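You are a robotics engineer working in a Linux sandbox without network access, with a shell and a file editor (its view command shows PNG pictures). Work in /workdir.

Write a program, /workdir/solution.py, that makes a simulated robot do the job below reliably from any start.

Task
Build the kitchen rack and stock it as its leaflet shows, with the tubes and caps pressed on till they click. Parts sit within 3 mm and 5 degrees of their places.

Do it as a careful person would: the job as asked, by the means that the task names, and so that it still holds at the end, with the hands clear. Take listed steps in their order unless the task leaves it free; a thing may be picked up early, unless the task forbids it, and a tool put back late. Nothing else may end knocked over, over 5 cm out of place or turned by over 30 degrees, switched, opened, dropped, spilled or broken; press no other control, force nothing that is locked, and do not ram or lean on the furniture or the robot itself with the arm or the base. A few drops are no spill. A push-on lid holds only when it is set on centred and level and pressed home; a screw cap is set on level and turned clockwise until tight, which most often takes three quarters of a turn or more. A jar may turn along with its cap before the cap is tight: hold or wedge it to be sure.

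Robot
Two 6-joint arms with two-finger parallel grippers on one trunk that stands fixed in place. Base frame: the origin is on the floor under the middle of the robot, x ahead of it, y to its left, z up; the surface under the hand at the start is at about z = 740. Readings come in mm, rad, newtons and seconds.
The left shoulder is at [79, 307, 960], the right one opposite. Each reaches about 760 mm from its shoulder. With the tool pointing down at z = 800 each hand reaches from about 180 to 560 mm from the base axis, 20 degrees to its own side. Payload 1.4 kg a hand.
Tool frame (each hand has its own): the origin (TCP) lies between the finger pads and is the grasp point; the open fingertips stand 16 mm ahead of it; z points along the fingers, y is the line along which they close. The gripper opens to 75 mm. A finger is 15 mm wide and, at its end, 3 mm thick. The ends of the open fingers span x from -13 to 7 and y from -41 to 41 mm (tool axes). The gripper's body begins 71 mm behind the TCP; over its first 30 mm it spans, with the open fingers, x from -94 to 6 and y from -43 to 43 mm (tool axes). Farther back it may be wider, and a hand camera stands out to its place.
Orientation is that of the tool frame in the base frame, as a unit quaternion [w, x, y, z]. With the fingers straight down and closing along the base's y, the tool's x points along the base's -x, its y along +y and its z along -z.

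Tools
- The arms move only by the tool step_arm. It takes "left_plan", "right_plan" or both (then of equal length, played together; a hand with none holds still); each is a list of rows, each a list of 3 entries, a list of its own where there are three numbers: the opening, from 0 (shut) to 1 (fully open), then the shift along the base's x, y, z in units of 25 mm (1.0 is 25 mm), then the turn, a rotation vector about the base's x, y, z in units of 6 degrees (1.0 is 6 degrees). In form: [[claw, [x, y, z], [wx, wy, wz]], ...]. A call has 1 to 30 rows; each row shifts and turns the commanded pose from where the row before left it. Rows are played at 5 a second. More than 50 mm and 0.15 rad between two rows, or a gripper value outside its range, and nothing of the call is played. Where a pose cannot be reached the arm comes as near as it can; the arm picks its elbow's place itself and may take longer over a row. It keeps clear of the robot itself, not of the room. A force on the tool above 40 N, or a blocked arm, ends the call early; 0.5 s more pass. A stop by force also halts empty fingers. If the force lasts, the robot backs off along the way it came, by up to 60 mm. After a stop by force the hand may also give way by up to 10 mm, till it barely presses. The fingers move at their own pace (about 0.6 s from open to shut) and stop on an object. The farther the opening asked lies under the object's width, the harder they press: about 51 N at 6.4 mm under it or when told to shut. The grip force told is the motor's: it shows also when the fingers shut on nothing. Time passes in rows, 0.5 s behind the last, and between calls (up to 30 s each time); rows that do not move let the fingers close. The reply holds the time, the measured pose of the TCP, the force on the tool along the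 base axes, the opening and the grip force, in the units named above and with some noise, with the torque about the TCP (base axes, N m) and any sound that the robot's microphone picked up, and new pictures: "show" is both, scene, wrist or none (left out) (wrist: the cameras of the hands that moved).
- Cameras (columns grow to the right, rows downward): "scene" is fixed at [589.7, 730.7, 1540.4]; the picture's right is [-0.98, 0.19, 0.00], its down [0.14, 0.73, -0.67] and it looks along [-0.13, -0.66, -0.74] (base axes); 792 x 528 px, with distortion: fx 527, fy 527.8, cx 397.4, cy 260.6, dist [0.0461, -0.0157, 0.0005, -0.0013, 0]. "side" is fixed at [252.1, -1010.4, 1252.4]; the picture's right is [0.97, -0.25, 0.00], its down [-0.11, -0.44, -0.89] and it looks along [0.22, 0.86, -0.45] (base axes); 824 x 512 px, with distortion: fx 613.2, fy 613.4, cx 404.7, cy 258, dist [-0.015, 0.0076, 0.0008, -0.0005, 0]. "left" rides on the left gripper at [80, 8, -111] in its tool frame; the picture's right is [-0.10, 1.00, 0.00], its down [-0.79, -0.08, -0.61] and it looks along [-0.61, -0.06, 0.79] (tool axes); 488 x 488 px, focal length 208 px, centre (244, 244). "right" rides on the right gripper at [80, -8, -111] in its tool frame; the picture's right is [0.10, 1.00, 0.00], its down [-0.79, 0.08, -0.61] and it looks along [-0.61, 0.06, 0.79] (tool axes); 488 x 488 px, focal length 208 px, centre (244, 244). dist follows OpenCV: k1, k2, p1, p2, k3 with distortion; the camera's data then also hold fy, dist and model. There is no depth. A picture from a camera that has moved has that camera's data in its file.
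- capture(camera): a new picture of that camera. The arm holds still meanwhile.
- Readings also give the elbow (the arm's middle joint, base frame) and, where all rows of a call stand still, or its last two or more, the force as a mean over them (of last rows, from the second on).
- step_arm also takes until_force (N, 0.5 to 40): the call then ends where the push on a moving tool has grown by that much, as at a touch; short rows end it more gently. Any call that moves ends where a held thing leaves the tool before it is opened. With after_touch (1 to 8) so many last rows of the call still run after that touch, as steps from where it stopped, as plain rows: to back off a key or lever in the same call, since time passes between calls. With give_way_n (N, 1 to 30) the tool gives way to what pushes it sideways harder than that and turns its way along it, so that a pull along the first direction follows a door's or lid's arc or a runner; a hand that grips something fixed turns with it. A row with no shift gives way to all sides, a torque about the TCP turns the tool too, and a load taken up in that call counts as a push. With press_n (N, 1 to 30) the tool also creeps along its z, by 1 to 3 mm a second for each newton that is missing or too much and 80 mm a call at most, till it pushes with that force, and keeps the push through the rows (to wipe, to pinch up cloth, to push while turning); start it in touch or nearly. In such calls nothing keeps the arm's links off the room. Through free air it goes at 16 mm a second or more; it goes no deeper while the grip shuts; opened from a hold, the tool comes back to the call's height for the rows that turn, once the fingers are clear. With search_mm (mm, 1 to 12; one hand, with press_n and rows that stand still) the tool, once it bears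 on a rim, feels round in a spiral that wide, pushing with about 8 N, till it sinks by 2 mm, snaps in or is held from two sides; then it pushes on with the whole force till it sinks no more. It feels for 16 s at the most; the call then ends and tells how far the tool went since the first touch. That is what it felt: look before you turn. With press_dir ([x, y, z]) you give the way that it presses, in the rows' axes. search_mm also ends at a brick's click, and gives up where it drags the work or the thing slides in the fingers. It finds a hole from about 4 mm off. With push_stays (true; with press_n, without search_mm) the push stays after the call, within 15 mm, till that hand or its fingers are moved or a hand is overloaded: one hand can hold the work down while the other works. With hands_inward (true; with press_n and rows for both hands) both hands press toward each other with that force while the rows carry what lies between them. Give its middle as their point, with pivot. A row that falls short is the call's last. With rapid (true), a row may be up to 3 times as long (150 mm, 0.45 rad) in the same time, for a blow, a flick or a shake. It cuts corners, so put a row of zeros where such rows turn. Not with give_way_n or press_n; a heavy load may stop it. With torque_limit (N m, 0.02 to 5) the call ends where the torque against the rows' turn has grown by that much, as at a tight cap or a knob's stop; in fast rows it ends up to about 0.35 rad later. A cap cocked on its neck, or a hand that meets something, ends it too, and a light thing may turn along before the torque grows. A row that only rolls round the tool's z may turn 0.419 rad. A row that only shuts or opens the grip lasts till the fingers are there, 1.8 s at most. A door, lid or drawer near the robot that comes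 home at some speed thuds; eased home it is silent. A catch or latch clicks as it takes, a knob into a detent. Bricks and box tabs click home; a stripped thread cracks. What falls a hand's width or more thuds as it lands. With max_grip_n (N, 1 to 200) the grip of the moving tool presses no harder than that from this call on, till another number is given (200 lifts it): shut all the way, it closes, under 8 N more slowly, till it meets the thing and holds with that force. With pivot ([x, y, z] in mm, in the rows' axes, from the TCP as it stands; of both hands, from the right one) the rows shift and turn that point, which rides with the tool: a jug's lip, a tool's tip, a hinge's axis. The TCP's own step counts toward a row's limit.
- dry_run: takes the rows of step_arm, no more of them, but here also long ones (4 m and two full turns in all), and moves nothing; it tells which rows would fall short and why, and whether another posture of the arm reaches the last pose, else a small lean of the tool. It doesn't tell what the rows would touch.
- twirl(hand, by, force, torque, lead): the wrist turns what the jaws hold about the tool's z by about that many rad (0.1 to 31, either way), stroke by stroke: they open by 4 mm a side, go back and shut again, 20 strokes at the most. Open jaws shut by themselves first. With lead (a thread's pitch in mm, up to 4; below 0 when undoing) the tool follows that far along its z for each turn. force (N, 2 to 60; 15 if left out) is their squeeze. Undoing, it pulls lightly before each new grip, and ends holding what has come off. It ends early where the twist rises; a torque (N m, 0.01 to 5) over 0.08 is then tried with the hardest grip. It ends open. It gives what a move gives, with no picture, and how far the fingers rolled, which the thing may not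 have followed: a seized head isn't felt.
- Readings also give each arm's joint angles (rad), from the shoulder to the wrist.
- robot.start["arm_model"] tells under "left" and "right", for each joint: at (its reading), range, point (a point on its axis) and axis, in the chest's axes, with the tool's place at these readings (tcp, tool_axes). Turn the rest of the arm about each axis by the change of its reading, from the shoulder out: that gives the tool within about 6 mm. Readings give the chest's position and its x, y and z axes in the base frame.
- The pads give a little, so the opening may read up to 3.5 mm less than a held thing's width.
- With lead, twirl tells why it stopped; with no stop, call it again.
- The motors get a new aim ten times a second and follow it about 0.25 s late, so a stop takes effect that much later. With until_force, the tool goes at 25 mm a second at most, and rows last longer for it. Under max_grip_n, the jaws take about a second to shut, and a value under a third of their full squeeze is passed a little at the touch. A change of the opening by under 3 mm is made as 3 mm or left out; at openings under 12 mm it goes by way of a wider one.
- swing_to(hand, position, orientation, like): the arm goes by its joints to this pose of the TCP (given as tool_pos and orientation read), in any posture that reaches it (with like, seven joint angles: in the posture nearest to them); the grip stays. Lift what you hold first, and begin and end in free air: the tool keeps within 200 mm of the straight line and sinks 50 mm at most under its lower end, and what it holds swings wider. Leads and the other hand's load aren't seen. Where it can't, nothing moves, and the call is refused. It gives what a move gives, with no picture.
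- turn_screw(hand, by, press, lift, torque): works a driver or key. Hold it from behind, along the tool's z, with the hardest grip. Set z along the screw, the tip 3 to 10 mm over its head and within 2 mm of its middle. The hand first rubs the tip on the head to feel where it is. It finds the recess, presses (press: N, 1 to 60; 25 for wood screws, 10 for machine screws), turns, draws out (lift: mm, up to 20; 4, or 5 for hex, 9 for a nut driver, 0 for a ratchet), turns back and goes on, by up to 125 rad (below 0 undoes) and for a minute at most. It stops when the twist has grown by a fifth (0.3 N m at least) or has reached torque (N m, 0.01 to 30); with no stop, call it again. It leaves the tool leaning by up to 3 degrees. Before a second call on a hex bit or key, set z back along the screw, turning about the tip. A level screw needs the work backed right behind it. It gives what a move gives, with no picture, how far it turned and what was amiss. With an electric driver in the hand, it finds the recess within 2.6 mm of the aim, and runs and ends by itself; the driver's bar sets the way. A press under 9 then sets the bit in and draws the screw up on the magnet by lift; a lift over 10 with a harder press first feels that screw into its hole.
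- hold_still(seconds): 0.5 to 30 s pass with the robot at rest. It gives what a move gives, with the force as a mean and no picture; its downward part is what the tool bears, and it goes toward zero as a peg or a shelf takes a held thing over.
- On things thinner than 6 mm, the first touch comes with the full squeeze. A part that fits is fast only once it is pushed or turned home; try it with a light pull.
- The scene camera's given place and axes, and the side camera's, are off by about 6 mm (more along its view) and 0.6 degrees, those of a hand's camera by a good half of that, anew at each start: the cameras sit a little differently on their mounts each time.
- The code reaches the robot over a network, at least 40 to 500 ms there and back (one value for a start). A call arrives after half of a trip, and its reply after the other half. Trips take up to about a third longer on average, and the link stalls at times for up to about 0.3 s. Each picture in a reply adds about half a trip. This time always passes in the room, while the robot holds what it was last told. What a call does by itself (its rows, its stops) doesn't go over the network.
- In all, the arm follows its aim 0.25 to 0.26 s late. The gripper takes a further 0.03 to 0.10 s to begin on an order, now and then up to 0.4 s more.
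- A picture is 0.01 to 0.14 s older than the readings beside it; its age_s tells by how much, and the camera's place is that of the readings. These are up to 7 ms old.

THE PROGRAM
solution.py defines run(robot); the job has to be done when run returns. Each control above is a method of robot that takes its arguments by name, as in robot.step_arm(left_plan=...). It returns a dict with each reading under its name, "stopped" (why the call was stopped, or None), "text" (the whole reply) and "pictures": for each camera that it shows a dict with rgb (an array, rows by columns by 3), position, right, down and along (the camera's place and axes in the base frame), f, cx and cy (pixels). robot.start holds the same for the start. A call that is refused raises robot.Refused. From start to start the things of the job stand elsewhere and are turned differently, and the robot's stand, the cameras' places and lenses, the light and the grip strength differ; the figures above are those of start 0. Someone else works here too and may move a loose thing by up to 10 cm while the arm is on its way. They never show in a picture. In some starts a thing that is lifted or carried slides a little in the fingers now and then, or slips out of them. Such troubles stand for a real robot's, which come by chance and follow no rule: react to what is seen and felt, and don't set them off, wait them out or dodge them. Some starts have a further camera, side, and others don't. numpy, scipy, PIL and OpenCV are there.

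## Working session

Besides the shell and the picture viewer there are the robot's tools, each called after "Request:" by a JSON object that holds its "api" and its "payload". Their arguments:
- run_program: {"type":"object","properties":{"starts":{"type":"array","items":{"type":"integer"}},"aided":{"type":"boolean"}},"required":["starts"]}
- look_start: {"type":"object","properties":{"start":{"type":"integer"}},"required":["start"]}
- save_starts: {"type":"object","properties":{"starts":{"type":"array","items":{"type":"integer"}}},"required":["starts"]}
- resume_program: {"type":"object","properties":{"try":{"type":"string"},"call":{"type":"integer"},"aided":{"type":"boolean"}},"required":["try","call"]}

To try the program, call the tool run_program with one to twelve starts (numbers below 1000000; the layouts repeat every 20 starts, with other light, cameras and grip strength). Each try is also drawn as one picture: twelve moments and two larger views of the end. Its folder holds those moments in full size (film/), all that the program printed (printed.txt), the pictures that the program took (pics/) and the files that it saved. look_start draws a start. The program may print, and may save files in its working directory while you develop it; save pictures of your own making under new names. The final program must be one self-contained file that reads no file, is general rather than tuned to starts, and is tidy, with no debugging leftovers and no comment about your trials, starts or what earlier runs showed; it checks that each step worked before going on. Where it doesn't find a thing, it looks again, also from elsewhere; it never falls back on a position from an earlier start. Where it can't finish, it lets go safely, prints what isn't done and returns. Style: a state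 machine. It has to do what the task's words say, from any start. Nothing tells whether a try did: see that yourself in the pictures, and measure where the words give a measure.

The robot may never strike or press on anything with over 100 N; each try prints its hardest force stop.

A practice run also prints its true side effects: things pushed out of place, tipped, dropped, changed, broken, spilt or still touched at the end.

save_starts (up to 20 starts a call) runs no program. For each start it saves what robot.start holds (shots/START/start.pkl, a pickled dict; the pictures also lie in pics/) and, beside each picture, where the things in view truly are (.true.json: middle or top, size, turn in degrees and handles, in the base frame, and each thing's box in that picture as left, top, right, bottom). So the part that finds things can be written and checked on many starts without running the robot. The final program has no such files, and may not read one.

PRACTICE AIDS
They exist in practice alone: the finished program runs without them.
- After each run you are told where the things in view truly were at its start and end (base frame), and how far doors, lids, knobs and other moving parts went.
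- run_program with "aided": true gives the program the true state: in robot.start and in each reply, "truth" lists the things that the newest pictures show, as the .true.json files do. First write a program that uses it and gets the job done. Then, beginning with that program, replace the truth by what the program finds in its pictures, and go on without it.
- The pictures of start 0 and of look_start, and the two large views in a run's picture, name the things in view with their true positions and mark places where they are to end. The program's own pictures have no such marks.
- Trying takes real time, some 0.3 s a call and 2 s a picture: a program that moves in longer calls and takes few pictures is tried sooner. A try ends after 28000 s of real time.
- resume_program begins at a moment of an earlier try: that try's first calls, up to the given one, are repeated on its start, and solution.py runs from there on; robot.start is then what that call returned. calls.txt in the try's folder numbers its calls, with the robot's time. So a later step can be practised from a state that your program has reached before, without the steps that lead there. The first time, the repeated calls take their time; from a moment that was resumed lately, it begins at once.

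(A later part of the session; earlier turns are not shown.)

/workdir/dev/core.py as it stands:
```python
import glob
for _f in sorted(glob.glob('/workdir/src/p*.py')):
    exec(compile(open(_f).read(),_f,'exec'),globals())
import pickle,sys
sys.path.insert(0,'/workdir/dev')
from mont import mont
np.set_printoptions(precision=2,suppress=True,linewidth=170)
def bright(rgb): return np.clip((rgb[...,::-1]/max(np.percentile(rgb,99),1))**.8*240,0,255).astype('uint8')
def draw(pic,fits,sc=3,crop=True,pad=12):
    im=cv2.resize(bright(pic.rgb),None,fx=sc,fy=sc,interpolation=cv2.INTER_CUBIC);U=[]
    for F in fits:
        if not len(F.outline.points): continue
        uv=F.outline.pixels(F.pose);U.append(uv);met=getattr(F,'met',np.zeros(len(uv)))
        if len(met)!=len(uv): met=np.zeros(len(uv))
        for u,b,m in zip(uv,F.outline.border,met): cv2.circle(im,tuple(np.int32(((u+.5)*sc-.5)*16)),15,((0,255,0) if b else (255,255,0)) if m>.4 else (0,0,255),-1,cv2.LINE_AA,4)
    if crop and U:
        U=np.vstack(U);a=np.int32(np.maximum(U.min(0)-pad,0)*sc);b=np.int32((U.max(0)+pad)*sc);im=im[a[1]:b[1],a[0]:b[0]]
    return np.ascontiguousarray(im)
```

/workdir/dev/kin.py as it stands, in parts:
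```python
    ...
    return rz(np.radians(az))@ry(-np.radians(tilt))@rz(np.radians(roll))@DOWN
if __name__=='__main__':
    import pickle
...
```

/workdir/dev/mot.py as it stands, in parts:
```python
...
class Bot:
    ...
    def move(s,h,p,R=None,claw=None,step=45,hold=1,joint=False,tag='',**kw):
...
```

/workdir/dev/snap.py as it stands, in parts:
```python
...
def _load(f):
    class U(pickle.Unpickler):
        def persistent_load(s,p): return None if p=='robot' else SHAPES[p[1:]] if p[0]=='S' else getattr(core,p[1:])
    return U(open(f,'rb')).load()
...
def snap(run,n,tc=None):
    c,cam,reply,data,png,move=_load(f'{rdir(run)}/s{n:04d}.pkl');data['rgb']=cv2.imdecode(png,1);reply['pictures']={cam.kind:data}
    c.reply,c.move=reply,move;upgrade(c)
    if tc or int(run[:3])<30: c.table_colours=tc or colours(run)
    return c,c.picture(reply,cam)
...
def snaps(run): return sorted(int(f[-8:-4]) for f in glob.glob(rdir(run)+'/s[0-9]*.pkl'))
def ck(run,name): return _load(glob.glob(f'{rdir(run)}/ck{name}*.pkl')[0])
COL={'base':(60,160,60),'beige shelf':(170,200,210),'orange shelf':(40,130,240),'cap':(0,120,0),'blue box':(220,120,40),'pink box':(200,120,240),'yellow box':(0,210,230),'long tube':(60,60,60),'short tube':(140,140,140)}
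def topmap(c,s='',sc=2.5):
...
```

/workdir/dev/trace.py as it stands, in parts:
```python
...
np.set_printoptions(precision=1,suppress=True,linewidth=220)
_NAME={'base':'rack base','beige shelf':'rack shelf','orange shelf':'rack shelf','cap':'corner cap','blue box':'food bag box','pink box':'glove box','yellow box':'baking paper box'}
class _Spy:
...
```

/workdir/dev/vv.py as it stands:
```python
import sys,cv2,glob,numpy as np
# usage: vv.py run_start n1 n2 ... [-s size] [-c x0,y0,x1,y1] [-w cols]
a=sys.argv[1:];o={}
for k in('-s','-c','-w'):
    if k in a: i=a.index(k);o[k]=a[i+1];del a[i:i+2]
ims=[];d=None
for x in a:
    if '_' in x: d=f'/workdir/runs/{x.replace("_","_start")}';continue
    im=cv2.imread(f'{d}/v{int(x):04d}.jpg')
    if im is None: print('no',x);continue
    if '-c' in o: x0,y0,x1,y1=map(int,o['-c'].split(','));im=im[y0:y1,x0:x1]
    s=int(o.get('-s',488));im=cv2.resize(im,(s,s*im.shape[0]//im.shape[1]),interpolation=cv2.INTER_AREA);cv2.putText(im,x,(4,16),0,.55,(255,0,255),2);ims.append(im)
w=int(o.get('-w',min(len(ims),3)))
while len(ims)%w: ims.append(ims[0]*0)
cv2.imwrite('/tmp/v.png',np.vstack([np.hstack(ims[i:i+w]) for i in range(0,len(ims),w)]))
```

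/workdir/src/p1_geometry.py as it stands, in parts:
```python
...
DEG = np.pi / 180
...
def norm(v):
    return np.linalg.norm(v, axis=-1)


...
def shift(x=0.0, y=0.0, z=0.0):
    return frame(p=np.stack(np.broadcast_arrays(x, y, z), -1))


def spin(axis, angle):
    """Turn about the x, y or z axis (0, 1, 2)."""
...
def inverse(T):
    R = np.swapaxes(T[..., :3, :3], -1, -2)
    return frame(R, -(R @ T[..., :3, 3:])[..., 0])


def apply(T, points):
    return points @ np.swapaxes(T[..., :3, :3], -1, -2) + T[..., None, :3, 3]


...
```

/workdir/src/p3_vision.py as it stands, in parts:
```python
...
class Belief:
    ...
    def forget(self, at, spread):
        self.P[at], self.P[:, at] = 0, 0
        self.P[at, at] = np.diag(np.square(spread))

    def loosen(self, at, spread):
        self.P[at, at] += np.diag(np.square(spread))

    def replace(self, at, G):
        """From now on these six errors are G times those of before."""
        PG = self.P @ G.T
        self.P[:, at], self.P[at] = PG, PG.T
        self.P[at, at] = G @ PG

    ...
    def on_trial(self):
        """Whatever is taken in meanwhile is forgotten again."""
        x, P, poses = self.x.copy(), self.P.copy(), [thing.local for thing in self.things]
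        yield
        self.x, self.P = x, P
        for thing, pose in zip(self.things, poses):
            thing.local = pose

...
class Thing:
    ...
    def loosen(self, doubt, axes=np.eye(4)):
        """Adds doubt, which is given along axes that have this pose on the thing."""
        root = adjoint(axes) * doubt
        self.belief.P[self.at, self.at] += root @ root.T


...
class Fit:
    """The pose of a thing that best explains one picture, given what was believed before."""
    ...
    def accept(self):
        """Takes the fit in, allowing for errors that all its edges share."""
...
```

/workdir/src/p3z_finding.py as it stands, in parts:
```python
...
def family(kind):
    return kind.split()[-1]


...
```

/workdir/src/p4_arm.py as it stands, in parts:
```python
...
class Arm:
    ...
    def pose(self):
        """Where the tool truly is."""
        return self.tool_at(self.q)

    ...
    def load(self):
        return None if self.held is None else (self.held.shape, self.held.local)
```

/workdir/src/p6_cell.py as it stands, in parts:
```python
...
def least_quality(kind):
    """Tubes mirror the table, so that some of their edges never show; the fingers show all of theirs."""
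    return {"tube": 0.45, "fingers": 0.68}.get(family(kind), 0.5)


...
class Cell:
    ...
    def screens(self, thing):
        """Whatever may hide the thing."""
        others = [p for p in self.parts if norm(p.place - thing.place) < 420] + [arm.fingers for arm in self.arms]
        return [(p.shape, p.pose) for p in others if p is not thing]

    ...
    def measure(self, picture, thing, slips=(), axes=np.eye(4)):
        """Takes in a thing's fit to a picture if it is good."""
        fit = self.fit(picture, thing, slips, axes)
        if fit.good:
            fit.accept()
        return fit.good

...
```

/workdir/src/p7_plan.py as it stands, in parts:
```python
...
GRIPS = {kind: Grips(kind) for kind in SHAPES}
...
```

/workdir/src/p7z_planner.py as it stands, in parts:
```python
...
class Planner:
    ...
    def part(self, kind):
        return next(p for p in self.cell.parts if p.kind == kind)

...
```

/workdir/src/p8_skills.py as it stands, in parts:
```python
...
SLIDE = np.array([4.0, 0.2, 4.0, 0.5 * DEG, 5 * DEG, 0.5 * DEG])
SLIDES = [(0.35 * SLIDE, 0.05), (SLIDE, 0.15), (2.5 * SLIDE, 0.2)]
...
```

```bash
cd /workdir/dev; python3 vv.py 032_76 406 408 416 419 422 431 -s 600 -w 3; grep -n '#41[0-6]' ../runs/032_start76/log.txt | cut -c1-300
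```

```text
289:    #414 t840.7  lead [ 1.8 -0.4  0.3] F[ 4.  -0.5 -0.4] w21.1 g52.9
290:  look #416 r short tu NO q0.13 n38 s3.3 [ 1.3  0.2 -3.9][0.1 0.3 0.1] T[ -4  -5 -21]t125/90 | short tu NO q0.15 n38 s2.7 [ 0.   0.2 -5. ][0.  1.9 0.1] T[ -4  -5 -21]t125/90 | short tu NO q0.22 n47 s5.4 [24.8  0.   1.7][ -0.2 -12.5   0.1] T[ -4  -5 -21]t125/90 | short tu q0.63 n50 s5.9 [49.5 -2.
291:== #416 t844.1 bring 
```

View /tmp/v.png

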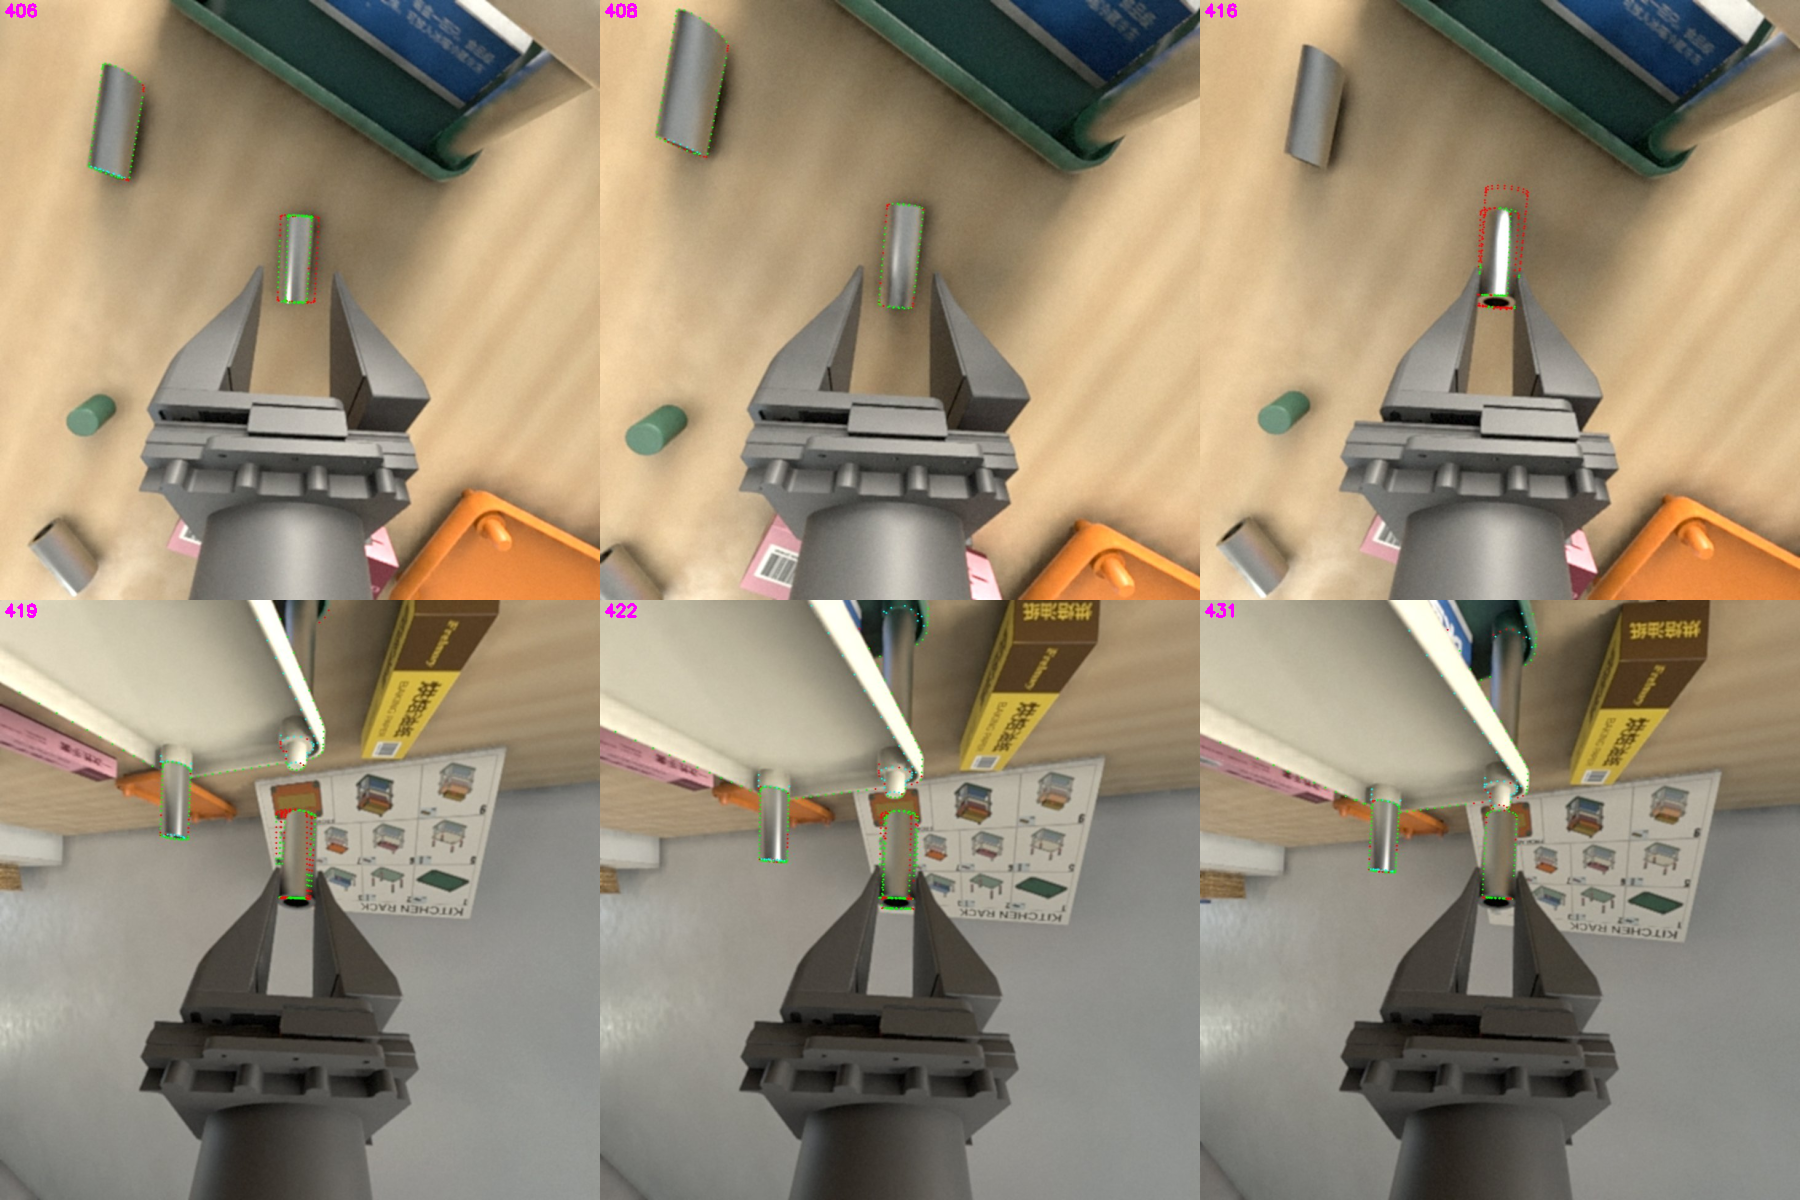

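```bash
cd /workdir; sed -n 125,335p src/p3_vision.py
```

```text
    def likeness(self, colours, window=(slice(None), slice(None))):
        """From 0 to 1, how well each pixel has one of these colours."""
        off = [(self.colour[window] - np.float32(c[:2])) / np.float32(c[2:]) for c in colours]
        return np.exp(-0.5 * np.min([(o * o).sum(-1) for o in off], 0))

    def edge_field(self, colours, blur, faint, window=(slice(None), slice(None))):
        """For each pixel, the slope (x, y) of its likeness to these colours, and the tensor (xx, xy, yy) of any edge there."""
        layers = np.dstack([self.likeness(colours, window), self.colour[window] * 5, np.log(self.light[window]) * 2])
        layers = cv2.GaussianBlur(layers.astype(np.float32), (0, 0), blur)
        gy, gx = (g * np.float32(2.5 * np.hypot(blur, 1)) for g in np.gradient(layers, axis=(0, 1)))
        tensor = np.dstack([(a[..., 1:] * b[..., 1:]).sum(2) for a, b in ((gx, gx), (gx, gy), (gy, gy))])
        return np.dstack([gx[..., 0], gy[..., 0], tensor / (tensor[..., :1] + tensor[..., 2:] + faint)])

    def dark(self):
        """From 0 to 1, how much darker each pixel is than its surroundings."""
        usual = cv2.medianBlur(np.uint8(np.minimum(self.light, 255)), 61) + np.float32(1)
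        return np.clip((0.5 - self.light / usual) / 0.15, 0, 1)

    def wood(self):
        return self.likeness(WOOD) * (1 - self.dark)

    def silhouette(self, thing):
        """On a coarse grid, the pixels whose rays meet the thing."""
        width, height = self.size
        uv = np.mgrid[1.5:width:4, 1.5:height:4].T
        rays = unit(np.dstack([(uv - self.centre) / self.focal, np.ones(uv.shape[:2])])).reshape(-1, 3)
        pose = inverse(self.camera.pose) @ thing.pose
        return np.isfinite(thing.shape.depth(inverse(pose)[:3, 3], rays @ pose[:3, :3])).reshape(uv.shape[:2])

    def covered(self, things):
        """The pixels that show one of these things, or lie next to one."""
        for thing in things:
            if thing not in self.silhouettes:
                self.silhouettes[thing] = self.silhouette(thing)
        mask = np.uint8(np.any([self.silhouettes[thing] for thing in things], 0))
        return cv2.dilate(cv2.resize(mask, tuple(self.size), interpolation=cv2.INTER_NEAREST), np.ones((5, 5), np.uint8)) > 0

    def lookup(self, image, points):
        """The image's values at points given in the camera's axes; zero beyond its borders."""
        uv = np.clip(self.project(points) + 1.5, 0, self.size + 1).astype(int) * (points[..., 2:] > 15)
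        return np.pad(image, ((1, 1), (1, 1)) + ((0, 0),) * (image.ndim - 2))[uv[..., 1], uv[..., 0]]

    def sample(self, image, uv):
        flat = uv.reshape(len(uv), -1, 2).astype(np.float32)
        values = cv2.remap(image, flat, None, cv2.INTER_LINEAR, borderMode=cv2.BORDER_REPLICATE)
        return values.reshape(uv.shape[:-1] + image.shape[2:])


class Outline:
    """The edges of a shape that a picture should show, with the shape at a pose in the camera's axes.

    Each edge may show a little off its true place, and more so on shiny metal: these are its biases.
    """

    def __init__(self, picture, shape, pose, screens):
        self.picture, self.shape = picture, shape
        eye = inverse(pose)[:3, 3]
        samples = shape.edges(eye)
        seen = picture.pixels(apply(pose, samples[0]), 4)[1]
        points, steps, edge, crease = (values[seen] for values in samples)
        at = apply(pose, points)
        along = picture.project(apply(pose, points + steps)) - picture.project(at)
        normal = unit(along)[:, ::-1] * (1, -1)
        aside = np.c_[normal, np.zeros(len(at))] * at[:, 2:] / picture.focal
        far = norm(at)
        own = shape.depth(eye, unit(np.vstack([at + 0.9 * aside, at - 0.9 * aside])) @ pose[:3, :3]).reshape(2, -1)
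        wide = unit(np.vstack([at + 2.5 * aside, at - 2.5 * aside]))
        other = np.full(len(wide), np.inf)
        for screen, screen_pose in screens:
            other = np.minimum(other, screen.depth(inverse(screen_pose)[:3, 3], wide @ screen_pose[:3, :3]))
        free = (own.max(0) > far - 2.5) & (other.reshape(2, -1).min(0) > far - 3)
        stands_out = (own.max(0) > far + 7) & (own.min(0) < far + 7)
        keep = free & (stands_out | crease) & (norm(along) > 0.15)
        outward = np.where(own[0] < own[1], -1, 1)
        self.points, self.normal = points[keep], (normal * outward[:, None])[keep]
        doubt = outward * np.where(crease | (not shape.shiny), 0.25, 0.9)
        self.biases = (edge[keep, None] == np.unique(edge[keep])) * doubt[keep, None]
        self.border = np.isinf(own.max(0))[keep]
        self.half = np.clip(norm(along), 0.7, 3.0)[keep]
        self.weight = np.where(self.border, 1.0, np.where(crease[keep] & shape.shiny, 1.5, 0.35)) * np.clip(norm(along)[keep], 0.3, 1.5) / 1.5

    def pixels(self, pose):
        return self.picture.project(apply(pose, self.points))

    def slopes(self, pose):
        """How each sample's pixel moves with a twist in the shape's axes."""
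        step = np.array([0.05] * 3 + [0.0005] * 3)
        return np.moveaxis((self.pixels(pose @ nudge(np.diag(step))) - self.pixels(pose)) / step[:, None, None], 0, -1)

    def scorer(self, pose, blur, reach):
        """A function that rates many poses near this one by how well the edges meet the picture."""
        picture, uv = self.picture, self.pixels(pose)
        low = np.clip(uv.min(0) - reach, 0, picture.size - 8).astype(int)
        high = np.clip(uv.max(0) + reach, low + 8, picture.size).astype(int)
        window = (slice(low[1], high[1]), slice(low[0], high[0]))
        field = np.pad(picture.edge_field(self.shape.colours, blur, 0.4, window), ((1, 1), (1, 1), (0, 0)))
        pick = np.unique(np.linspace(0, len(uv) - 1, 160).astype(int))
        (nx, ny), border = self.normal[pick].T, self.border[pick]
        mix = np.c_[-nx * border, -ny * border, nx * nx - 0.3, 2 * nx * ny, ny * ny - 0.3]
        mix = np.float32(mix * self.weight[pick, None] / self.weight[pick].sum())

        def score(poses):
            at = np.clip(picture.project(apply(poses, self.points[pick])) - low + 1.5, 0, high - low + 1).astype(int)
            return np.einsum("hsk,sk->h", field[at[..., 1], at[..., 0]], mix)
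        return score

    def find_edges(self, pose, reach):
        """Offsets along each normal at which the picture has an edge, and how sure each one is."""
        picture, uv = self.picture, self.pixels(pose)
        s = np.arange(-reach - 3.5, reach + 3.6, 0.5)
        along = self.normal[:, ::-1] * (1, -1) * self.half[:, None]
        grid = uv[:, None, None] + s[:, None, None] * self.normal[:, None, None]
        profile = picture.sample(picture.rgb, grid + np.linspace(-1, 1, 5)[:, None] * along[:, None, None]).mean(2)
        inner, outer = profile[:, 3:-6] + profile[:, 4:-5], profile[:, 5:-4] + profile[:, 6:-3]
        inner, outer = (inner + profile[:, 2:-7]) / 3, (outer + profile[:, 7:-2]) / 3
        level = norm(profile).mean(1, keepdims=True) + 5
        hue = norm(np.cross(inner, outer)) / level
        shade = np.abs(norm(outer) - norm(inner))
        strength = np.hypot(hue, shade * np.where(self.border, 0.2, 0.5)[:, None])
        before, here, after = strength[:, :-2], strength[:, 1:-1], strength[:, 2:]
        offset = s[5:-6] + 0.25 + 0.25 * np.clip((before - after) / np.minimum(before - 2 * here + after, -1e-6), -1, 1)
        floor = 0.012 * level + 0.25 * picture.noise
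        sure = ((here >= before) & (here > after)) * here ** 2 / (here ** 2 + floor ** 2)
        sure *= np.minimum(here / (strength.max(1, keepdims=True) + 1e-6) * 2, 1)
        inside = np.log(profile[:, 1:-10] + 2)
        off = [(inside[..., [0, 2]] - inside[..., 1:2] - picture.table_colour - c[:2]) / c[2:] for c in self.shape.colours]
        alike = np.exp(-0.125 * np.min([(o * o).sum(-1) for o in off], 0))
        return offset, sure * np.where(self.border[:, None], 0.3 + 0.7 * alike, 1)


class Fit:
    """The pose of a thing that best explains one picture, given what was believed before."""

    def __init__(self, picture, thing, screens, roughly_there=False):
        self.thing, self.quality, self.count = thing, 0.0, 0
        to_camera = inverse(picture.camera.pose)
        screens = [(shape, to_camera @ pose) for shape, pose in screens]
        self.start = to_camera @ thing.pose
        self.G = adjoint(inverse(thing.pose)) @ (thing.jacobian() - picture.camera.jacobian())
        self.prior = self.G @ thing.belief.P @ self.G.T + np.diag(spread(0.05, 0.05, 0.02, 0.02) ** 2)
        self.sight = np.r_[inverse(self.start)[:3, 3], 0, 0, 0]
        self.pixel = norm(self.sight) / picture.focal
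        self.cloud = self.prior
        if roughly_there:
            near = np.diag(spread(4, 4, 4.5, 4.5) ** 2) + np.outer(self.sight, self.sight) * 0.03 ** 2
            self.cloud = np.linalg.inv(np.linalg.inv(self.prior) + np.linalg.inv(near))
        self.step, self.surprise = np.zeros(6), 0.0
        for stage in (self.search, self.refine, self.refine):
            self.outline = Outline(picture, thing.shape, self.pose, screens)
            if self.outline.weight.sum() < 6:
                self.quality = self.count = 0.0
                return
            stage()

    @property
    def pose(self):
        return self.start @ nudge(self.step)

    def search(self):
        """Narrows a cloud of guesses down to the best, from coarse to fine."""
        slopes = self.outline.slopes(self.start)
        doubt = np.sqrt(np.percentile(np.einsum("sik,kl,sil->s", slopes, self.cloud, slopes), 80))
        if doubt < 1.0:
            return
        rng, root = np.random.default_rng(0), np.linalg.cholesky(self.cloud)
        guesses = rng.normal(size=(int(np.clip(200 * doubt, 400, 2500)), 6)) * 1.3
        blur = np.clip(doubt / 3, 1.2, 4)
        for width in (0.45, 0.3, 0.2, 0.12, 0.08):
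            score = self.outline.scorer(self.start, blur, 4 * doubt + 8)
            rating = score(self.start @ nudge(guesses @ root.T)) - 0.004 * (guesses ** 2).sum(1)
            best = guesses[np.argsort(-rating)[:20]]
            pairs = rng.integers(0, 20, (3, 350))
            fresh = best[pairs[0] // 2] + 0.6 * (best[pairs[1]] - best[pairs[2]])
            guesses = np.vstack([best, fresh + rng.normal(size=fresh.shape) * width * min(1, 3 / doubt)])
            blur = max(blur * 0.7, 0.8)
        self.step = root @ best[0]

    def refine(self):
        outline = self.outline
        offset, sure = outline.find_edges(self.pose, 3)
        J = np.c_[np.einsum("si,sik->sk", outline.normal, outline.slopes(self.pose)), outline.biases]
        state = np.r_[self.step, np.zeros(J.shape[1] - 6)]
        offset, stiffness = offset + (J @ state)[:, None], np.eye(len(state))
        stiffness[:6, :6] = np.linalg.inv(self.prior)
        scale = min(1, 40 / outline.weight.sum()) / 0.4 ** 2
        for width in (1.5, 1.1, 0.8, 0.7, 0.6):
            miss = offset - (J @ state)[:, None]
            vote = sure * np.exp(-0.5 * (miss / width) ** 2)
            total = vote.sum(1)
            weight = scale * outline.weight * total / (total + 0.15)
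            whole = J.T @ (J * weight[:, None]) + stiffness
            state += np.linalg.solve(whole, J.T @ (weight * (vote * miss).sum(1) / (total + 1e-9)) - stiffness @ state)
        self.step, self.information = state[:6], np.linalg.inv(np.linalg.inv(whole)[:6, :6]) - stiffness[:6, :6]
        self.met = (sure * (np.abs(miss) < 0.9)).max(1)
        self.quality = np.average(self.met, weights=outline.weight)
        self.count = outline.weight.sum()
        self.surprise = np.sqrt(self.step @ stiffness[:6, :6] @ self.step)

    def accept(self):
        """Takes the fit in, allowing for errors that all its edges share."""
        shared = np.diag((spread(0.3, 0.3, 0.15, 0.15) * self.pixel) ** 2)
        shared += np.outer(self.sight, self.sight) * (0.002 + 0.4 * self.pixel / self.thing.shape.radius) ** 2
        soften = np.linalg.inv(np.eye(6) + self.information @ shared)
        information = soften @ self.information
        stiffness = np.linalg.inv(self.prior)
        step = np.linalg.solve(stiffness + information, soften @ (stiffness + self.information) @ self.step)
        self.thing.belief.update(self.G, step, information)
```

```bash
cd /workdir/dev; cat > sl.py <<'E'
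# held-part snapshots with truth: list slides
from snap import *
import re
NAME={'base':'rack base','beige shelf':'rack shelf','orange shelf':'rack shelf','cap':'corner cap','blue box':'food bag box','pink box':'glove box','yellow box':'baking paper box'}
def truth(c,t):
    T=[x for x in c.reply.get('truth',[]) if x['name']==NAME.get(t.kind,t.kind)]
    x=min(T,key=lambda x:norm(np.array(x['centre'])-t.middle),default=None)
    if x is None or norm(x['centre']-t.middle)>80: return None
    tilt=np.degrees(np.arccos(np.clip(t.pose[2,2],-1,1)));tt=x['tilt']
    if family(t.kind)=='tube' and abs(180-tt-tilt)<abs(tt-tilt) and abs(tilt-90)>30: tt=180-tt
    return x['centre']-t.middle,tt-tilt
if __name__=='__main__':
  import snap as S
  out=[]
  for d in sorted(glob.glob('/workdir/runs/03[0-2]_start*')+glob.glob('/workdir/runs/02[6-9]_start*')):
    run=d.split('/')[-1].replace('start','');last=None
    for n in snaps(run):
        try: c,cam,reply,data,png,move=S._load(f'{d}/s{n:04d}.pkl')
        except Exception as e: break
        c.reply=reply;arm=cam.parent
        if arm.held is None: last=None;continue
        r=truth(c,arm.held)
        out.append((run,n,arm.held.kind,None if r is None else r[0],None if r is None else r[1],last is None));last=n
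  pickle.dump(out,open('held.pkl','wb'));print(len(out))
E
OMP_NUM_THREADS=1 timeout 550 python3 sl.py; python3 - <<'E'
import pickle,numpy as np
o=pickle.load(open('/workdir/dev/held.pkl','rb'));prev=None;k=0
for i,(run,n,kind,d,t,first) in enumerate(o):
    if d is None: continue
    if first: prev=0
    if abs(t)>7 and abs(t-(prev or 0))>6:
        nxt=[f'{x[4]:.0f}' for x in o[i+1:i+4] if x[0]==run and x[2]==kind and x[4] is not None and not x[5]]
        k+=1
        if k<60: print(run,n,kind,d.round(),round(t),'first' if first else '',nxt)
    prev=t
print(k,sum(x[5] for x in o))
E
```

```text
3734
026_21 661 cap [10. -7.  1.] 10  ['9', '1', '2']
026_21 2217 cap [ 9. -4. -1.] 22  ['2', '1', '0']
026_31 193 long tube [ 0. -4.  8.] 7  ['1', '1']
029_31 216 long tube [13.  9.  2.] -8  ['-7', '-8', '-8']
029_32 33 long tube [ 5. -2.  7.] -12  []
030_42 434 blue box [-13.   5.  -0.] 12  ['1', '1']
030_42 802 cap [-13.   0.  -4.] 8  []
030_48 120 yellow box [-5.  9. -8.] 8  ['1', '0']
030_52 820 cap [ 4. -8.  1.] 24  ['22', '22', '22']
032_70 892 cap [ -7. -15.   1.] 14  ['14', '14', '4']
032_72 807 cap [-1.  1.  1.] 38  ['2', '-1']
032_72 1024 cap [-1.  1. -0.] 8  ['1', '7']
032_76 416 short tube [ -4.  -5. -21.] 35 first ['26', '26', '24']
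032_76 419 short tube [-24.   9.   6.] 26  ['26', '24', '24']
032_76 461 short tube [-14.   1.  40.] 69  ['69', '67', '67']
032_76 531 short tube [-18.   2.  49.] 58  ['59', '59', '59']
16 927
```

```bash
cd /workdir/dev; cat > sl2.py <<'E'
from sl import *
for n in (416,):
  for turn in (-40,-30,-20,0,20,30,40):
   for sc in (1,1.6):
    c,p=snap('032_76',n);part=c.move.part;G=GRIPS[part.kind].poses[c.move.grip]
    part.local=part.local@G@spin(1,turn*DEG)@inverse(G);part.loosen(SLIDE*sc,G)
    f=Fit(p,part,c.screens(part));f.accept();d,t=truth(c,part)
    print(n,turn,sc,round(f.quality,2),round(f.count),round(f.surprise,1),d.round(),round(t),'pad in part',(inverse(part.local))[:3,3].round(1))
E
OMP_NUM_THREADS=1 python3 sl2.py
```

```text
416 -40 1 0.39 51 3.5 [-5. -4. -1.] -1 pad in part [-12.2  -0.   31.1]
416 -40 1.6 0.32 51 2.5 [-5. -4. -1.] -1 pad in part [-12.6  -0.4  31.4]
416 -30 1 0.41 50 3.6 [-5. -4. -1.] -2 pad in part [-13.   -0.   31.4]
416 -30 1.6 0.4 50 5.4 [-3. -3.  2.] -3 pad in part [-15.9  -0.5  32.7]
416 -20 1 0.4 50 4.2 [-5. -4. -1.] -2 pad in part [-13.4  -0.   31.2]
416 -20 1.6 0.39 49 2.9 [-5. -4.  1.] -2 pad in part [-15.3  -0.1  31.9]
416 0 1 0.22 47 5.4 [-5. -3.  1.] 47 pad in part [-25.4  -0.   23.9]
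416 0 1.6 0.42 49 6.6 [-2. -7. 15.] 51 pad in part [-35.9  -0.3  33.9]
416 20 1 0.28 52 6.8 [-5. -4. -0.] 25 pad in part [-31.8   0.   13.5]
416 20 1.6 0.28 50 4.9 [-4. -4.  4.] 25 pad in part [-36.1   0.   12.9]
416 30 1 0.18 64 2.6 [ -0. -14. -32.] 0 pad in part [-15.    0.1  26.4]
416 30 1.6 0.27 52 5.4 [-4. -5.  4.] 25 pad in part [-36.1   0.1  13.6]
416 40 1 0.21 68 3.1 [ -2. -10. -33.] -15 pad in part [-16.9  -0.1  19.4]
416 40 1.6 0.27 50 5.9 [-4. -4.  3.] 25 pad in part [-34.5   0.4  12.9]
```

```bash
cd /workdir/dev; cat > sl2.py <<'E'
from sl import *
ims=[]
for n in (416,419,425):
  for turn in (-30,):
    c,p=snap('032_76',416);part=c.move.part;G=GRIPS[part.kind].poses[c.move.grip];L=part.local;PP=c.belief.P[part.at,part.at].copy()
    c,p=snap('032_76',n);part=c.move.part;part.local=L;c.belief.forget(part.at,np.zeros(6));c.belief.P[part.at,part.at]=PP
    part.local=part.local@G@spin(1,turn*DEG)@inverse(G);part.loosen(SLIDE*1.3,G)
    f=Fit(p,part,c.screens(part));ims.append(cv2.resize(draw(p,[f],8,pad=14),(500,800)));f.accept();d,t=truth(c,part)
    print(n,turn,round(f.quality,2),round(f.count),round(f.surprise,1),d.round(),round(t),'pad in part',(inverse(part.local))[:3,3].round(1), inverse(L)[:3,3])
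cv2.imwrite('/tmp/v.png',np.hstack(ims))
E
OMP_NUM_THREADS=1 python3 sl2.py
```

```text
416 -30 0.41 50 2.9 [-5. -4.  0.] -2 pad in part [-14.1  -0.1  31.7] [-7.28 -0.   19.52]
419 -30 0.77 49 2.8 [-1. -4. -1.] 2 pad in part [-14.   -0.   31.5] [-7.28 -0.   19.52]
425 -30 0.82 50 2.8 [-2. -4. -2.] 2 pad in part [-13.5  -0.   31.3] [-7.28 -0.   19.52]
```

View /tmp/v.png

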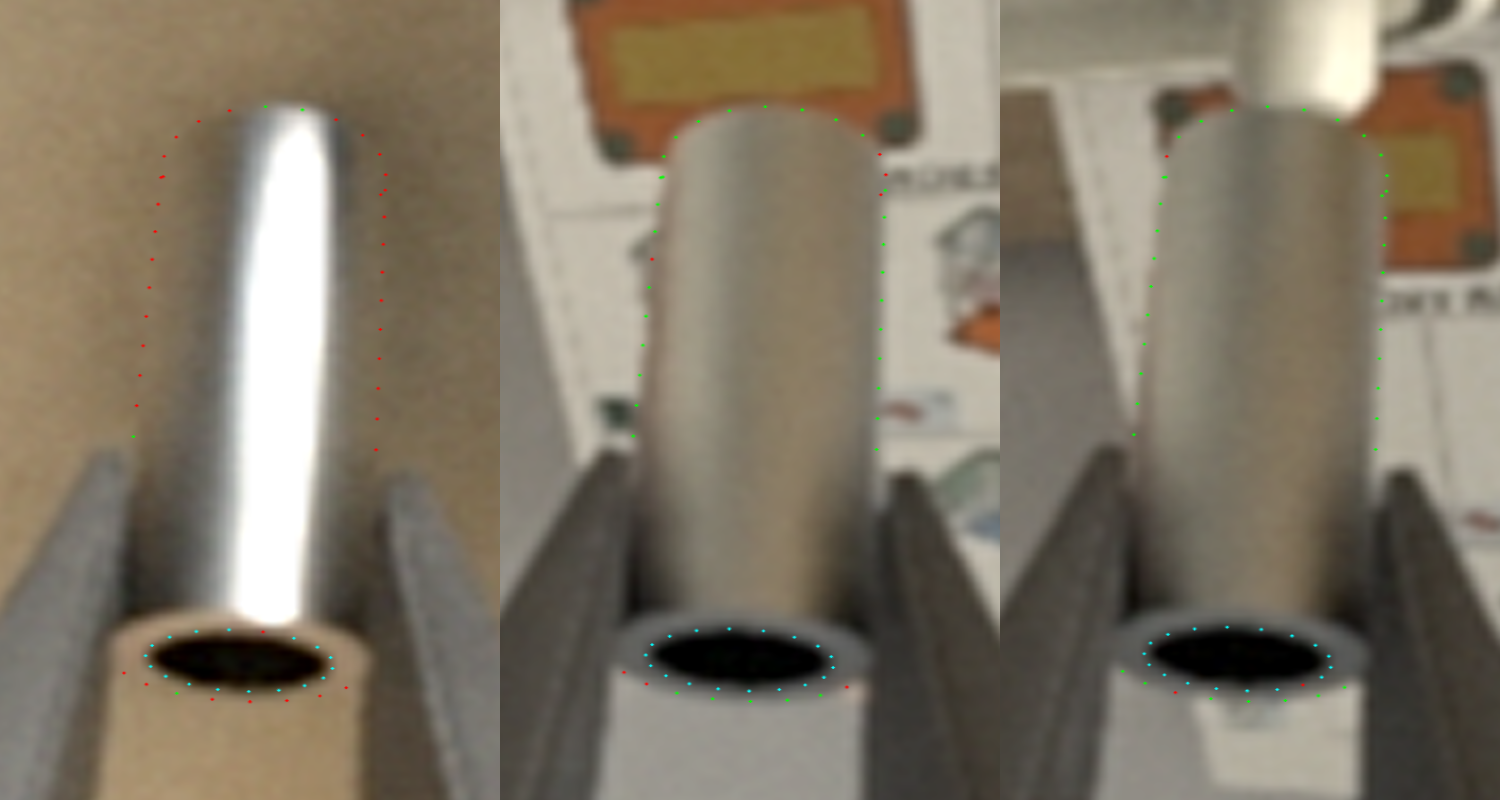

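```bash
cd /workdir/dev; cat > sb.py <<'E'
# slide benchmark: python3 sb.py half
from sl import *
import time
o=[x for x in pickle.load(open('held.pkl','rb')) if int(x[0][:3])>=30 and x[3] is not None and abs(x[4])<3 and norm(x[3])<9]
rng=np.random.default_rng(1);rng.shuffle(o)
by=collections.defaultdict(list)
for x in o: by[family(x[2])].append(x)
S=by['tube'][:90]+by['cap'][:40]+by['box'][:20]+by['shelf'][:20]
half=int(sys.argv[1]);res=[];t0=time.time()
for i,(run,n,kind,*_) in list(enumerate(S))[half::2]:
    c,p=snap(run,n);arm=p.camera.parent;part=arm.held
    mv=c.move if c.move is not None and c.move.part is part else c.way_back
    G=GRIPS[kind].poses[mv.grip];r=np.random.default_rng(i)
    ref=Fit(p,part,c.screens(part))
    with c.belief.on_trial():
        if ref.quality>least_quality(kind): ref.accept()
        R=inverse(p.camera.pose)@part.pose
    for big in (0,1,2):
        with c.belief.on_trial():
            a=r.choice((-1,1))*(0,r.uniform(4,18),r.uniform(18,36))[big]*(1 if part.shape.small else 0.45)*DEG
            tr=r.normal(size=3)*(1,0,1)*(0,3,5)[big]
            part.local=part.local@G@shift(*tr)@shift(z=8)@spin(1,a)@shift(z=-8)@inverse(G)
            good=c.measure_held(p,part,G) if hasattr(c,'measure_held') else c.measure(p,part,SLIDES,G)
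            Q=inverse(p.camera.pose)@part.pose
            pts=np.array([[0,0,part.shape.low[2]],[0,0,part.shape.high[2]]]) if part.shape.small else part.shape.corners
            res.append((family(kind),big,bool(good),norm(apply(Q,pts)-apply(R,pts)).max(),run,n))
pickle.dump(res,open(f'/tmp/sb{half}.pkl','wb'));print(round(time.time()-t0),'s')
E
cat > sb.sh <<'E'
export OMP_NUM_THREADS=1; python3 sb.py 0 & python3 sb.py 1; wait
python3 - <<'P'
import pickle,numpy as np
r=pickle.load(open('/tmp/sb0.pkl','rb'))+pickle.load(open('/tmp/sb1.pkl','rb'))
for f in('tube','cap','box','shelf'):
  s=f.ljust(6)
  for b in(0,1,2):
    x=[(g,e) for ff,bb,g,e,*_ in r if ff==f and bb==b];g=np.array([a for a,_ in x]);e=np.array([a for _,a in x])
    s+=f'| ok {(g&(e<3)).sum():3} near {(g&(e>=3)&(e<7)).sum():2} WRONG {(g&(e>=7)).sum():2} rej {(~g).sum():2} '
  print(s)
P
E
chmod +x sb.sh; ./sb.sh
```

```text
49 s
50 s
tube  | ok  89 near  1 WRONG  0 rej  0 | ok  15 near 22 WRONG 47 rej  6 | ok   6 near  9 WRONG 62 rej 13 
cap   | ok  40 near  0 WRONG  0 rej  0 | ok  14 near 19 WRONG  2 rej  5 | ok   6 near  7 WRONG 20 rej  7 
box   | ok  19 near  0 WRONG  1 rej  0 | ok  13 near  1 WRONG  3 rej  3 | ok  11 near  1 WRONG  5 rej  3 
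shelf | ok  19 near  1 WRONG  0 rej  0 | ok  17 near  2 WRONG  0 rej  1 | ok  10 near  2 WRONG  1 rej  7 
```

```bash
cd /workdir/dev; cat > sb2.py <<'E'
# records all hypothesis fits for offline selection
from sl import *
import time
o=[x for x in pickle.load(open('held.pkl','rb')) if int(x[0][:3])>=30 and x[3] is not None and abs(x[4])<3 and norm(x[3])<9]
rng=np.random.default_rng(1);rng.shuffle(o)
by=collections.defaultdict(list)
for x in o: by[family(x[2])].append(x)
S=by['tube'][:200]+by['cap'][:80]+by['box'][:30]+by['shelf'][:30]
half=int(sys.argv[1]);res=[];t0=time.time()
H=[(0,0),(0.35,0),(1,0),(2.5,0),(1,14),(1,-14),(1,28),(1,-28)]
for i,(run,n,kind,*_) in list(enumerate(S))[half::2]:
    c,p=snap(run,n);arm=p.camera.parent;part=arm.held
    mv=c.move if c.move is not None and c.move.part is part else c.way_back
    G=GRIPS[kind].poses[mv.grip];r=np.random.default_rng(i)
    ref=Fit(p,part,c.screens(part))
    with c.belief.on_trial():
        if ref.quality>least_quality(kind): ref.accept()
        R=inverse(p.camera.pose)@part.pose
    pts=np.array([[0,0,part.shape.low[2]],[0,0,part.shape.high[2]]]) if part.shape.small else part.shape.corners
    k=1 if part.shape.small else 0.45
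    for big in (0,1,2):
        with c.belief.on_trial():
            a=r.choice((-1,1))*(0,r.uniform(4,18),r.uniform(18,36))[big]*k*DEG
            tr=r.normal(size=3)*(1,0,1)*(0,3,5)[big]
            part.local=part.local@G@shift(*tr)@shift(z=8)@spin(1,a)@shift(z=-8)@inverse(G)
            fits=[]
            for sc,turn in H:
                with c.belief.on_trial():
                    part.local=part.local@G@shift(z=8)@spin(1,turn*k*DEG)@shift(z=-8)@inverse(G);part.loosen(SLIDE*sc,G)
                    f=Fit(p,part,c.screens(part))
                    if f.count: f.accept()
                    Q=inverse(p.camera.pose)@part.pose
                    fits.append((f.quality,f.surprise,f.count,norm(apply(Q,pts)-apply(R,pts)).max()))
            res.append((kind,big,np.array(fits),run,n))
pickle.dump(res,open(f'/tmp/sc{half}.pkl','wb'));print(round(time.time()-t0),'s')
E
export OMP_NUM_THREADS=1; python3 sb2.py 0 & python3 sb2.py 1; wait
cat > sb3.py <<'E'
import pickle,numpy as np
r=pickle.load(open('/tmp/sc0.pkl','rb'))+pickle.load(open('/tmp/sc1.pkl','rb'))
def table(sel,name):
  print(name)
  for f in('tube','cap','box','shelf'):
    s=f.ljust(6)
    for b in(0,1,2):
        x=np.array([sel(F,0.45 if f=='tube' else 0.5) for k,bb,F,*_ in r if k.endswith(f) and bb==b]);g,e=x[:,0]>0,x[:,1]
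        s+=f'| ok {(g&(e<3)).sum():3} near {(g&(e>=3)&(e<7)).sum():2} WRONG {(g&(e>=7)).sum():3} rej {(~g).sum():2} '
    print(s)
def oracle(F,l): return 1,F[:,3].min()
def mk(prices,ks,trig=9,k0=0.03,margin=0.1):
    def sel(F,l):
        q,s,n,e=F.T;sc=q-np.array(prices)-ks*s**2;sc[0]=q[0]-k0*s[0]-(s[0]>6)
        sc[1:][(q[1:]<l+margin)|(n[1:]<12)]=-9
        i=sc.argmax() if q[0]<l+trig or s[0]>3.5 else 0
        return q[i]>l and s[i]<6,e[i]
    return sel
if __name__=='__main__':
  table(oracle,'oracle')
  table(mk([0,.05,.15,.2,9,9,9,9],0,.15),'old')
  table(mk([0,.05,.1,9,.1,.1,.12,.12],0.005,.15),'multi trig')
  table(mk([0,.05,.1,9,.1,.1,.12,.12],0.005),'multi always')
E
python3 sb3.py
```

```text
246 s
247 s
oracle
tube  | ok 200 near  0 WRONG   0 rej  0 | ok 147 near 43 WRONG  10 rej  0 | ok 122 near 43 WRONG  35 rej  0 
cap   | ok  80 near  0 WRONG   0 rej  0 | ok  76 near  4 WRONG   0 rej  0 | ok  65 near 14 WRONG   1 rej  0 
box   | ok  30 near  0 WRONG   0 rej  0 | ok  29 near  0 WRONG   1 rej  0 | ok  27 near  1 WRONG   2 rej  0 
shelf | ok  30 near  0 WRONG   0 rej  0 | ok  30 near  0 WRONG   0 rej  0 | ok  29 near  0 WRONG   1 rej  0 
old
tube  | ok 198 near  2 WRONG   0 rej  0 | ok  38 near 45 WRONG 102 rej 15 | ok  20 near 15 WRONG 143 rej 22 
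cap   | ok  80 near  0 WRONG   0 rej  0 | ok  42 near 28 WRONG   5 rej  5 | ok  13 near 20 WRONG  26 rej 21 
box   | ok  29 near  0 WRONG   1 rej  0 | ok  21 near  4 WRONG   3 rej  2 | ok  13 near  0 WRONG   8 rej  9 
shelf | ok  29 near  1 WRONG   0 rej  0 | ok  22 near  4 WRONG   1 rej  3 | ok  16 near  0 WRONG   0 rej 14 
multi trig
tube  | ok 198 near  2 WRONG   0 rej  0 | ok  80 near 42 WRONG  78 rej  0 | ok  93 near 36 WRONG  69 rej  2 
cap   | ok  79 near  1 WRONG   0 rej  0 | ok  56 near 18 WRONG   5 rej  1 | ok  56 near 16 WRONG   7 rej  1 
box   | ok  29 near  0 WRONG   1 rej  0 | ok  22 near  3 WRONG   4 rej  1 | ok  24 near  1 WRONG   4 rej  1 
shelf | ok  30 near  0 WRONG   0 rej  0 | ok  28 near  2 WRONG   0 rej  0 | ok  28 near  1 WRONG   0 rej  1 
multi always
tube  | ok 188 near  5 WRONG   7 rej  0 | ok  85 near 50 WRONG  65 rej  0 | ok  93 near 37 WRONG  68 rej  2 
cap   | ok  78 near  2 WRONG   0 rej  0 | ok  60 near 16 WRONG   3 rej  1 | ok  56 near 16 WRONG   7 rej  1 
box   | ok  28 near  0 WRONG   2 rej  0 | ok  22 near  3 WRONG   4 rej  1 | ok  24 near  1 WRONG   4 rej  1 
shelf | ok  30 near  0 WRONG   0 rej  0 | ok  29 near  1 WRONG   0 rej  0 | ok  28 near  1 WRONG   0 rej  1 
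```

```bash
cd /workdir/dev; python3 - <<'E'
from sb3 import *
table(mk([0,.05,.1,9,.1,.1,.12,.12],0.005,.22),'trig .22')
table(mk([0,.05,.1,9,.1,.1,.1,.1],0.01,.25),'trig .25 ks .01')
table(mk([0,.05,.08,9,.08,.08,.08,.08],0.01,.25,margin=0.05),'trig .25 ks .01 cheap')
table(mk([0,.03,.06,9,.06,.06,.06,.06],0.012,.22,margin=0.0),'trig .22 ks .012 cheaper')
E
grep 'look #\(5[0-9][0-9]\|6[0-9][0-9]\|70\)' ../runs/032_start76/log.txt | python3 -c "
import sys,re
for l in sys.stdin:
    e=[x for x in l.split('|') if 'beige' in x]
    if e:
        ok=[x for x in e if ' NO' not in x] or e
        print(l.split()[1],re.sub(r'\[[^T]*\] T','T',ok[-1]).strip()[-70:])
"; python3 vv.py 032_76 618 621 623 632 -s 488 -w 4
```

```text
trig .22
tube  | ok 195 near  3 WRONG   2 rej  0 | ok  83 near 46 WRONG  71 rej  0 | ok  93 near 37 WRONG  68 rej  2 
cap   | ok  79 near  1 WRONG   0 rej  0 | ok  58 near 17 WRONG   4 rej  1 | ok  56 near 16 WRONG   7 rej  1 
box   | ok  29 near  0 WRONG   1 rej  0 | ok  22 near  3 WRONG   4 rej  1 | ok  24 near  1 WRONG   4 rej  1 
shelf | ok  30 near  0 WRONG   0 rej  0 | ok  28 near  2 WRONG   0 rej  0 | ok  28 near  1 WRONG   0 rej  1 
trig .25 ks .01
tube  | ok 194 near  3 WRONG   3 rej  0 | ok  94 near 43 WRONG  63 rej  0 | ok  96 near 39 WRONG  63 rej  2 
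cap   | ok  79 near  1 WRONG   0 rej  0 | ok  62 near 13 WRONG   4 rej  1 | ok  59 near 15 WRONG   5 rej  1 
box   | ok  28 near  0 WRONG   2 rej  0 | ok  22 near  3 WRONG   4 rej  1 | ok  23 near  2 WRONG   4 rej  1 
shelf | ok  30 near  0 WRONG   0 rej  0 | ok  28 near  2 WRONG   0 rej  0 | ok  27 near  2 WRONG   0 rej  1 
trig .25 ks .01 cheap
tube  | ok 193 near  3 WRONG   4 rej  0 | ok  97 near 42 WRONG  61 rej  0 | ok  96 near 39 WRONG  63 rej  2 
cap   | ok  78 near  2 WRONG   0 rej  0 | ok  62 near 14 WRONG   4 rej  0 | ok  59 near 16 WRONG   5 rej  0 
box   | ok  28 near  0 WRONG   2 rej  0 | ok  25 near  2 WRONG   3 rej  0 | ok  24 near  2 WRONG   4 rej  0 
shelf | ok  30 near  0 WRONG   0 rej  0 | ok  28 near  2 WRONG   0 rej  0 | ok  27 near  2 WRONG   0 rej  1 
trig .22 ks .012 cheaper
tube  | ok 194 near  3 WRONG   3 rej  0 | ok  96 near 41 WRONG  63 rej  0 | ok  96 near 41 WRONG  63 rej  0 
cap   | ok  78 near  2 WRONG   0 rej  0 | ok  62 near 14 WRONG   4 rej  0 | ok  58 near 16 WRONG   6 rej  0 
box   | ok  29 near  0 WRONG   1 rej  0 | ok  26 near  2 WRONG   2 rej  0 | ok  24 near  2 WRONG   4 rej  0 
shelf | ok  30 near  0 WRONG   0 rej  0 | ok  28 near  2 WRONG   0 rej  0 | ok  27 near  2 WRONG   0 rej  1 
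#531 beige sh NO q0.24 n73 s2.8 T[ -5 -70   7]y10t5/0
#534 beige sh NO q0.26 n75 s5.5 T[ -3 -69   7]y11t5/0
#537 beige sh NO q0.35 n74 s7.2 T[ -3 -69   7]y11t5/0
#540 beige sh NO q0.30 n79 s6.0 T[ -3 -69   7]y11t5/0
#574 beige sh NO q0.33 n79 s5.9 T[ -3 -69   7]y11t5/0
#577 beige sh NO q0.22 n82 s2.1 T[ -2 -68   6]y12t5/0
#632 beige sh q0.76 n104 s5.8 T[-3 -6  7]y-1t5/0
#643 beige sh q0.69 n121 s2.2 T[-4 -5  7]y-1t5/0
#646 beige sh q0.67 n125 s2.7 T[-4 -5  6]y-2t5/0
#649 beige sh q0.66 n126 s2.2 T[-4 -5  6]y-2t5/0
#660 beige sh q0.67 n127 s1.0 T[-4 -5  5]y-2t5/0
#663 beige sh q0.65 n123 s5.2 T[-5 -1  6]y-2t4/0
#676 beige sh q0.68 n125 s1.8 T[-5 -5  5]y-1t5/0
#679 beige sh q0.73 n119 s2.6 T[-4 -5  6]y-1t5/0
#682 beige sh q0.75 n124 s1.9 T[-5 -5  6]y-2t5/0
#685 beige sh q0.67 n121 s5.9 T[-7 -1  5]y-2t6/0
```

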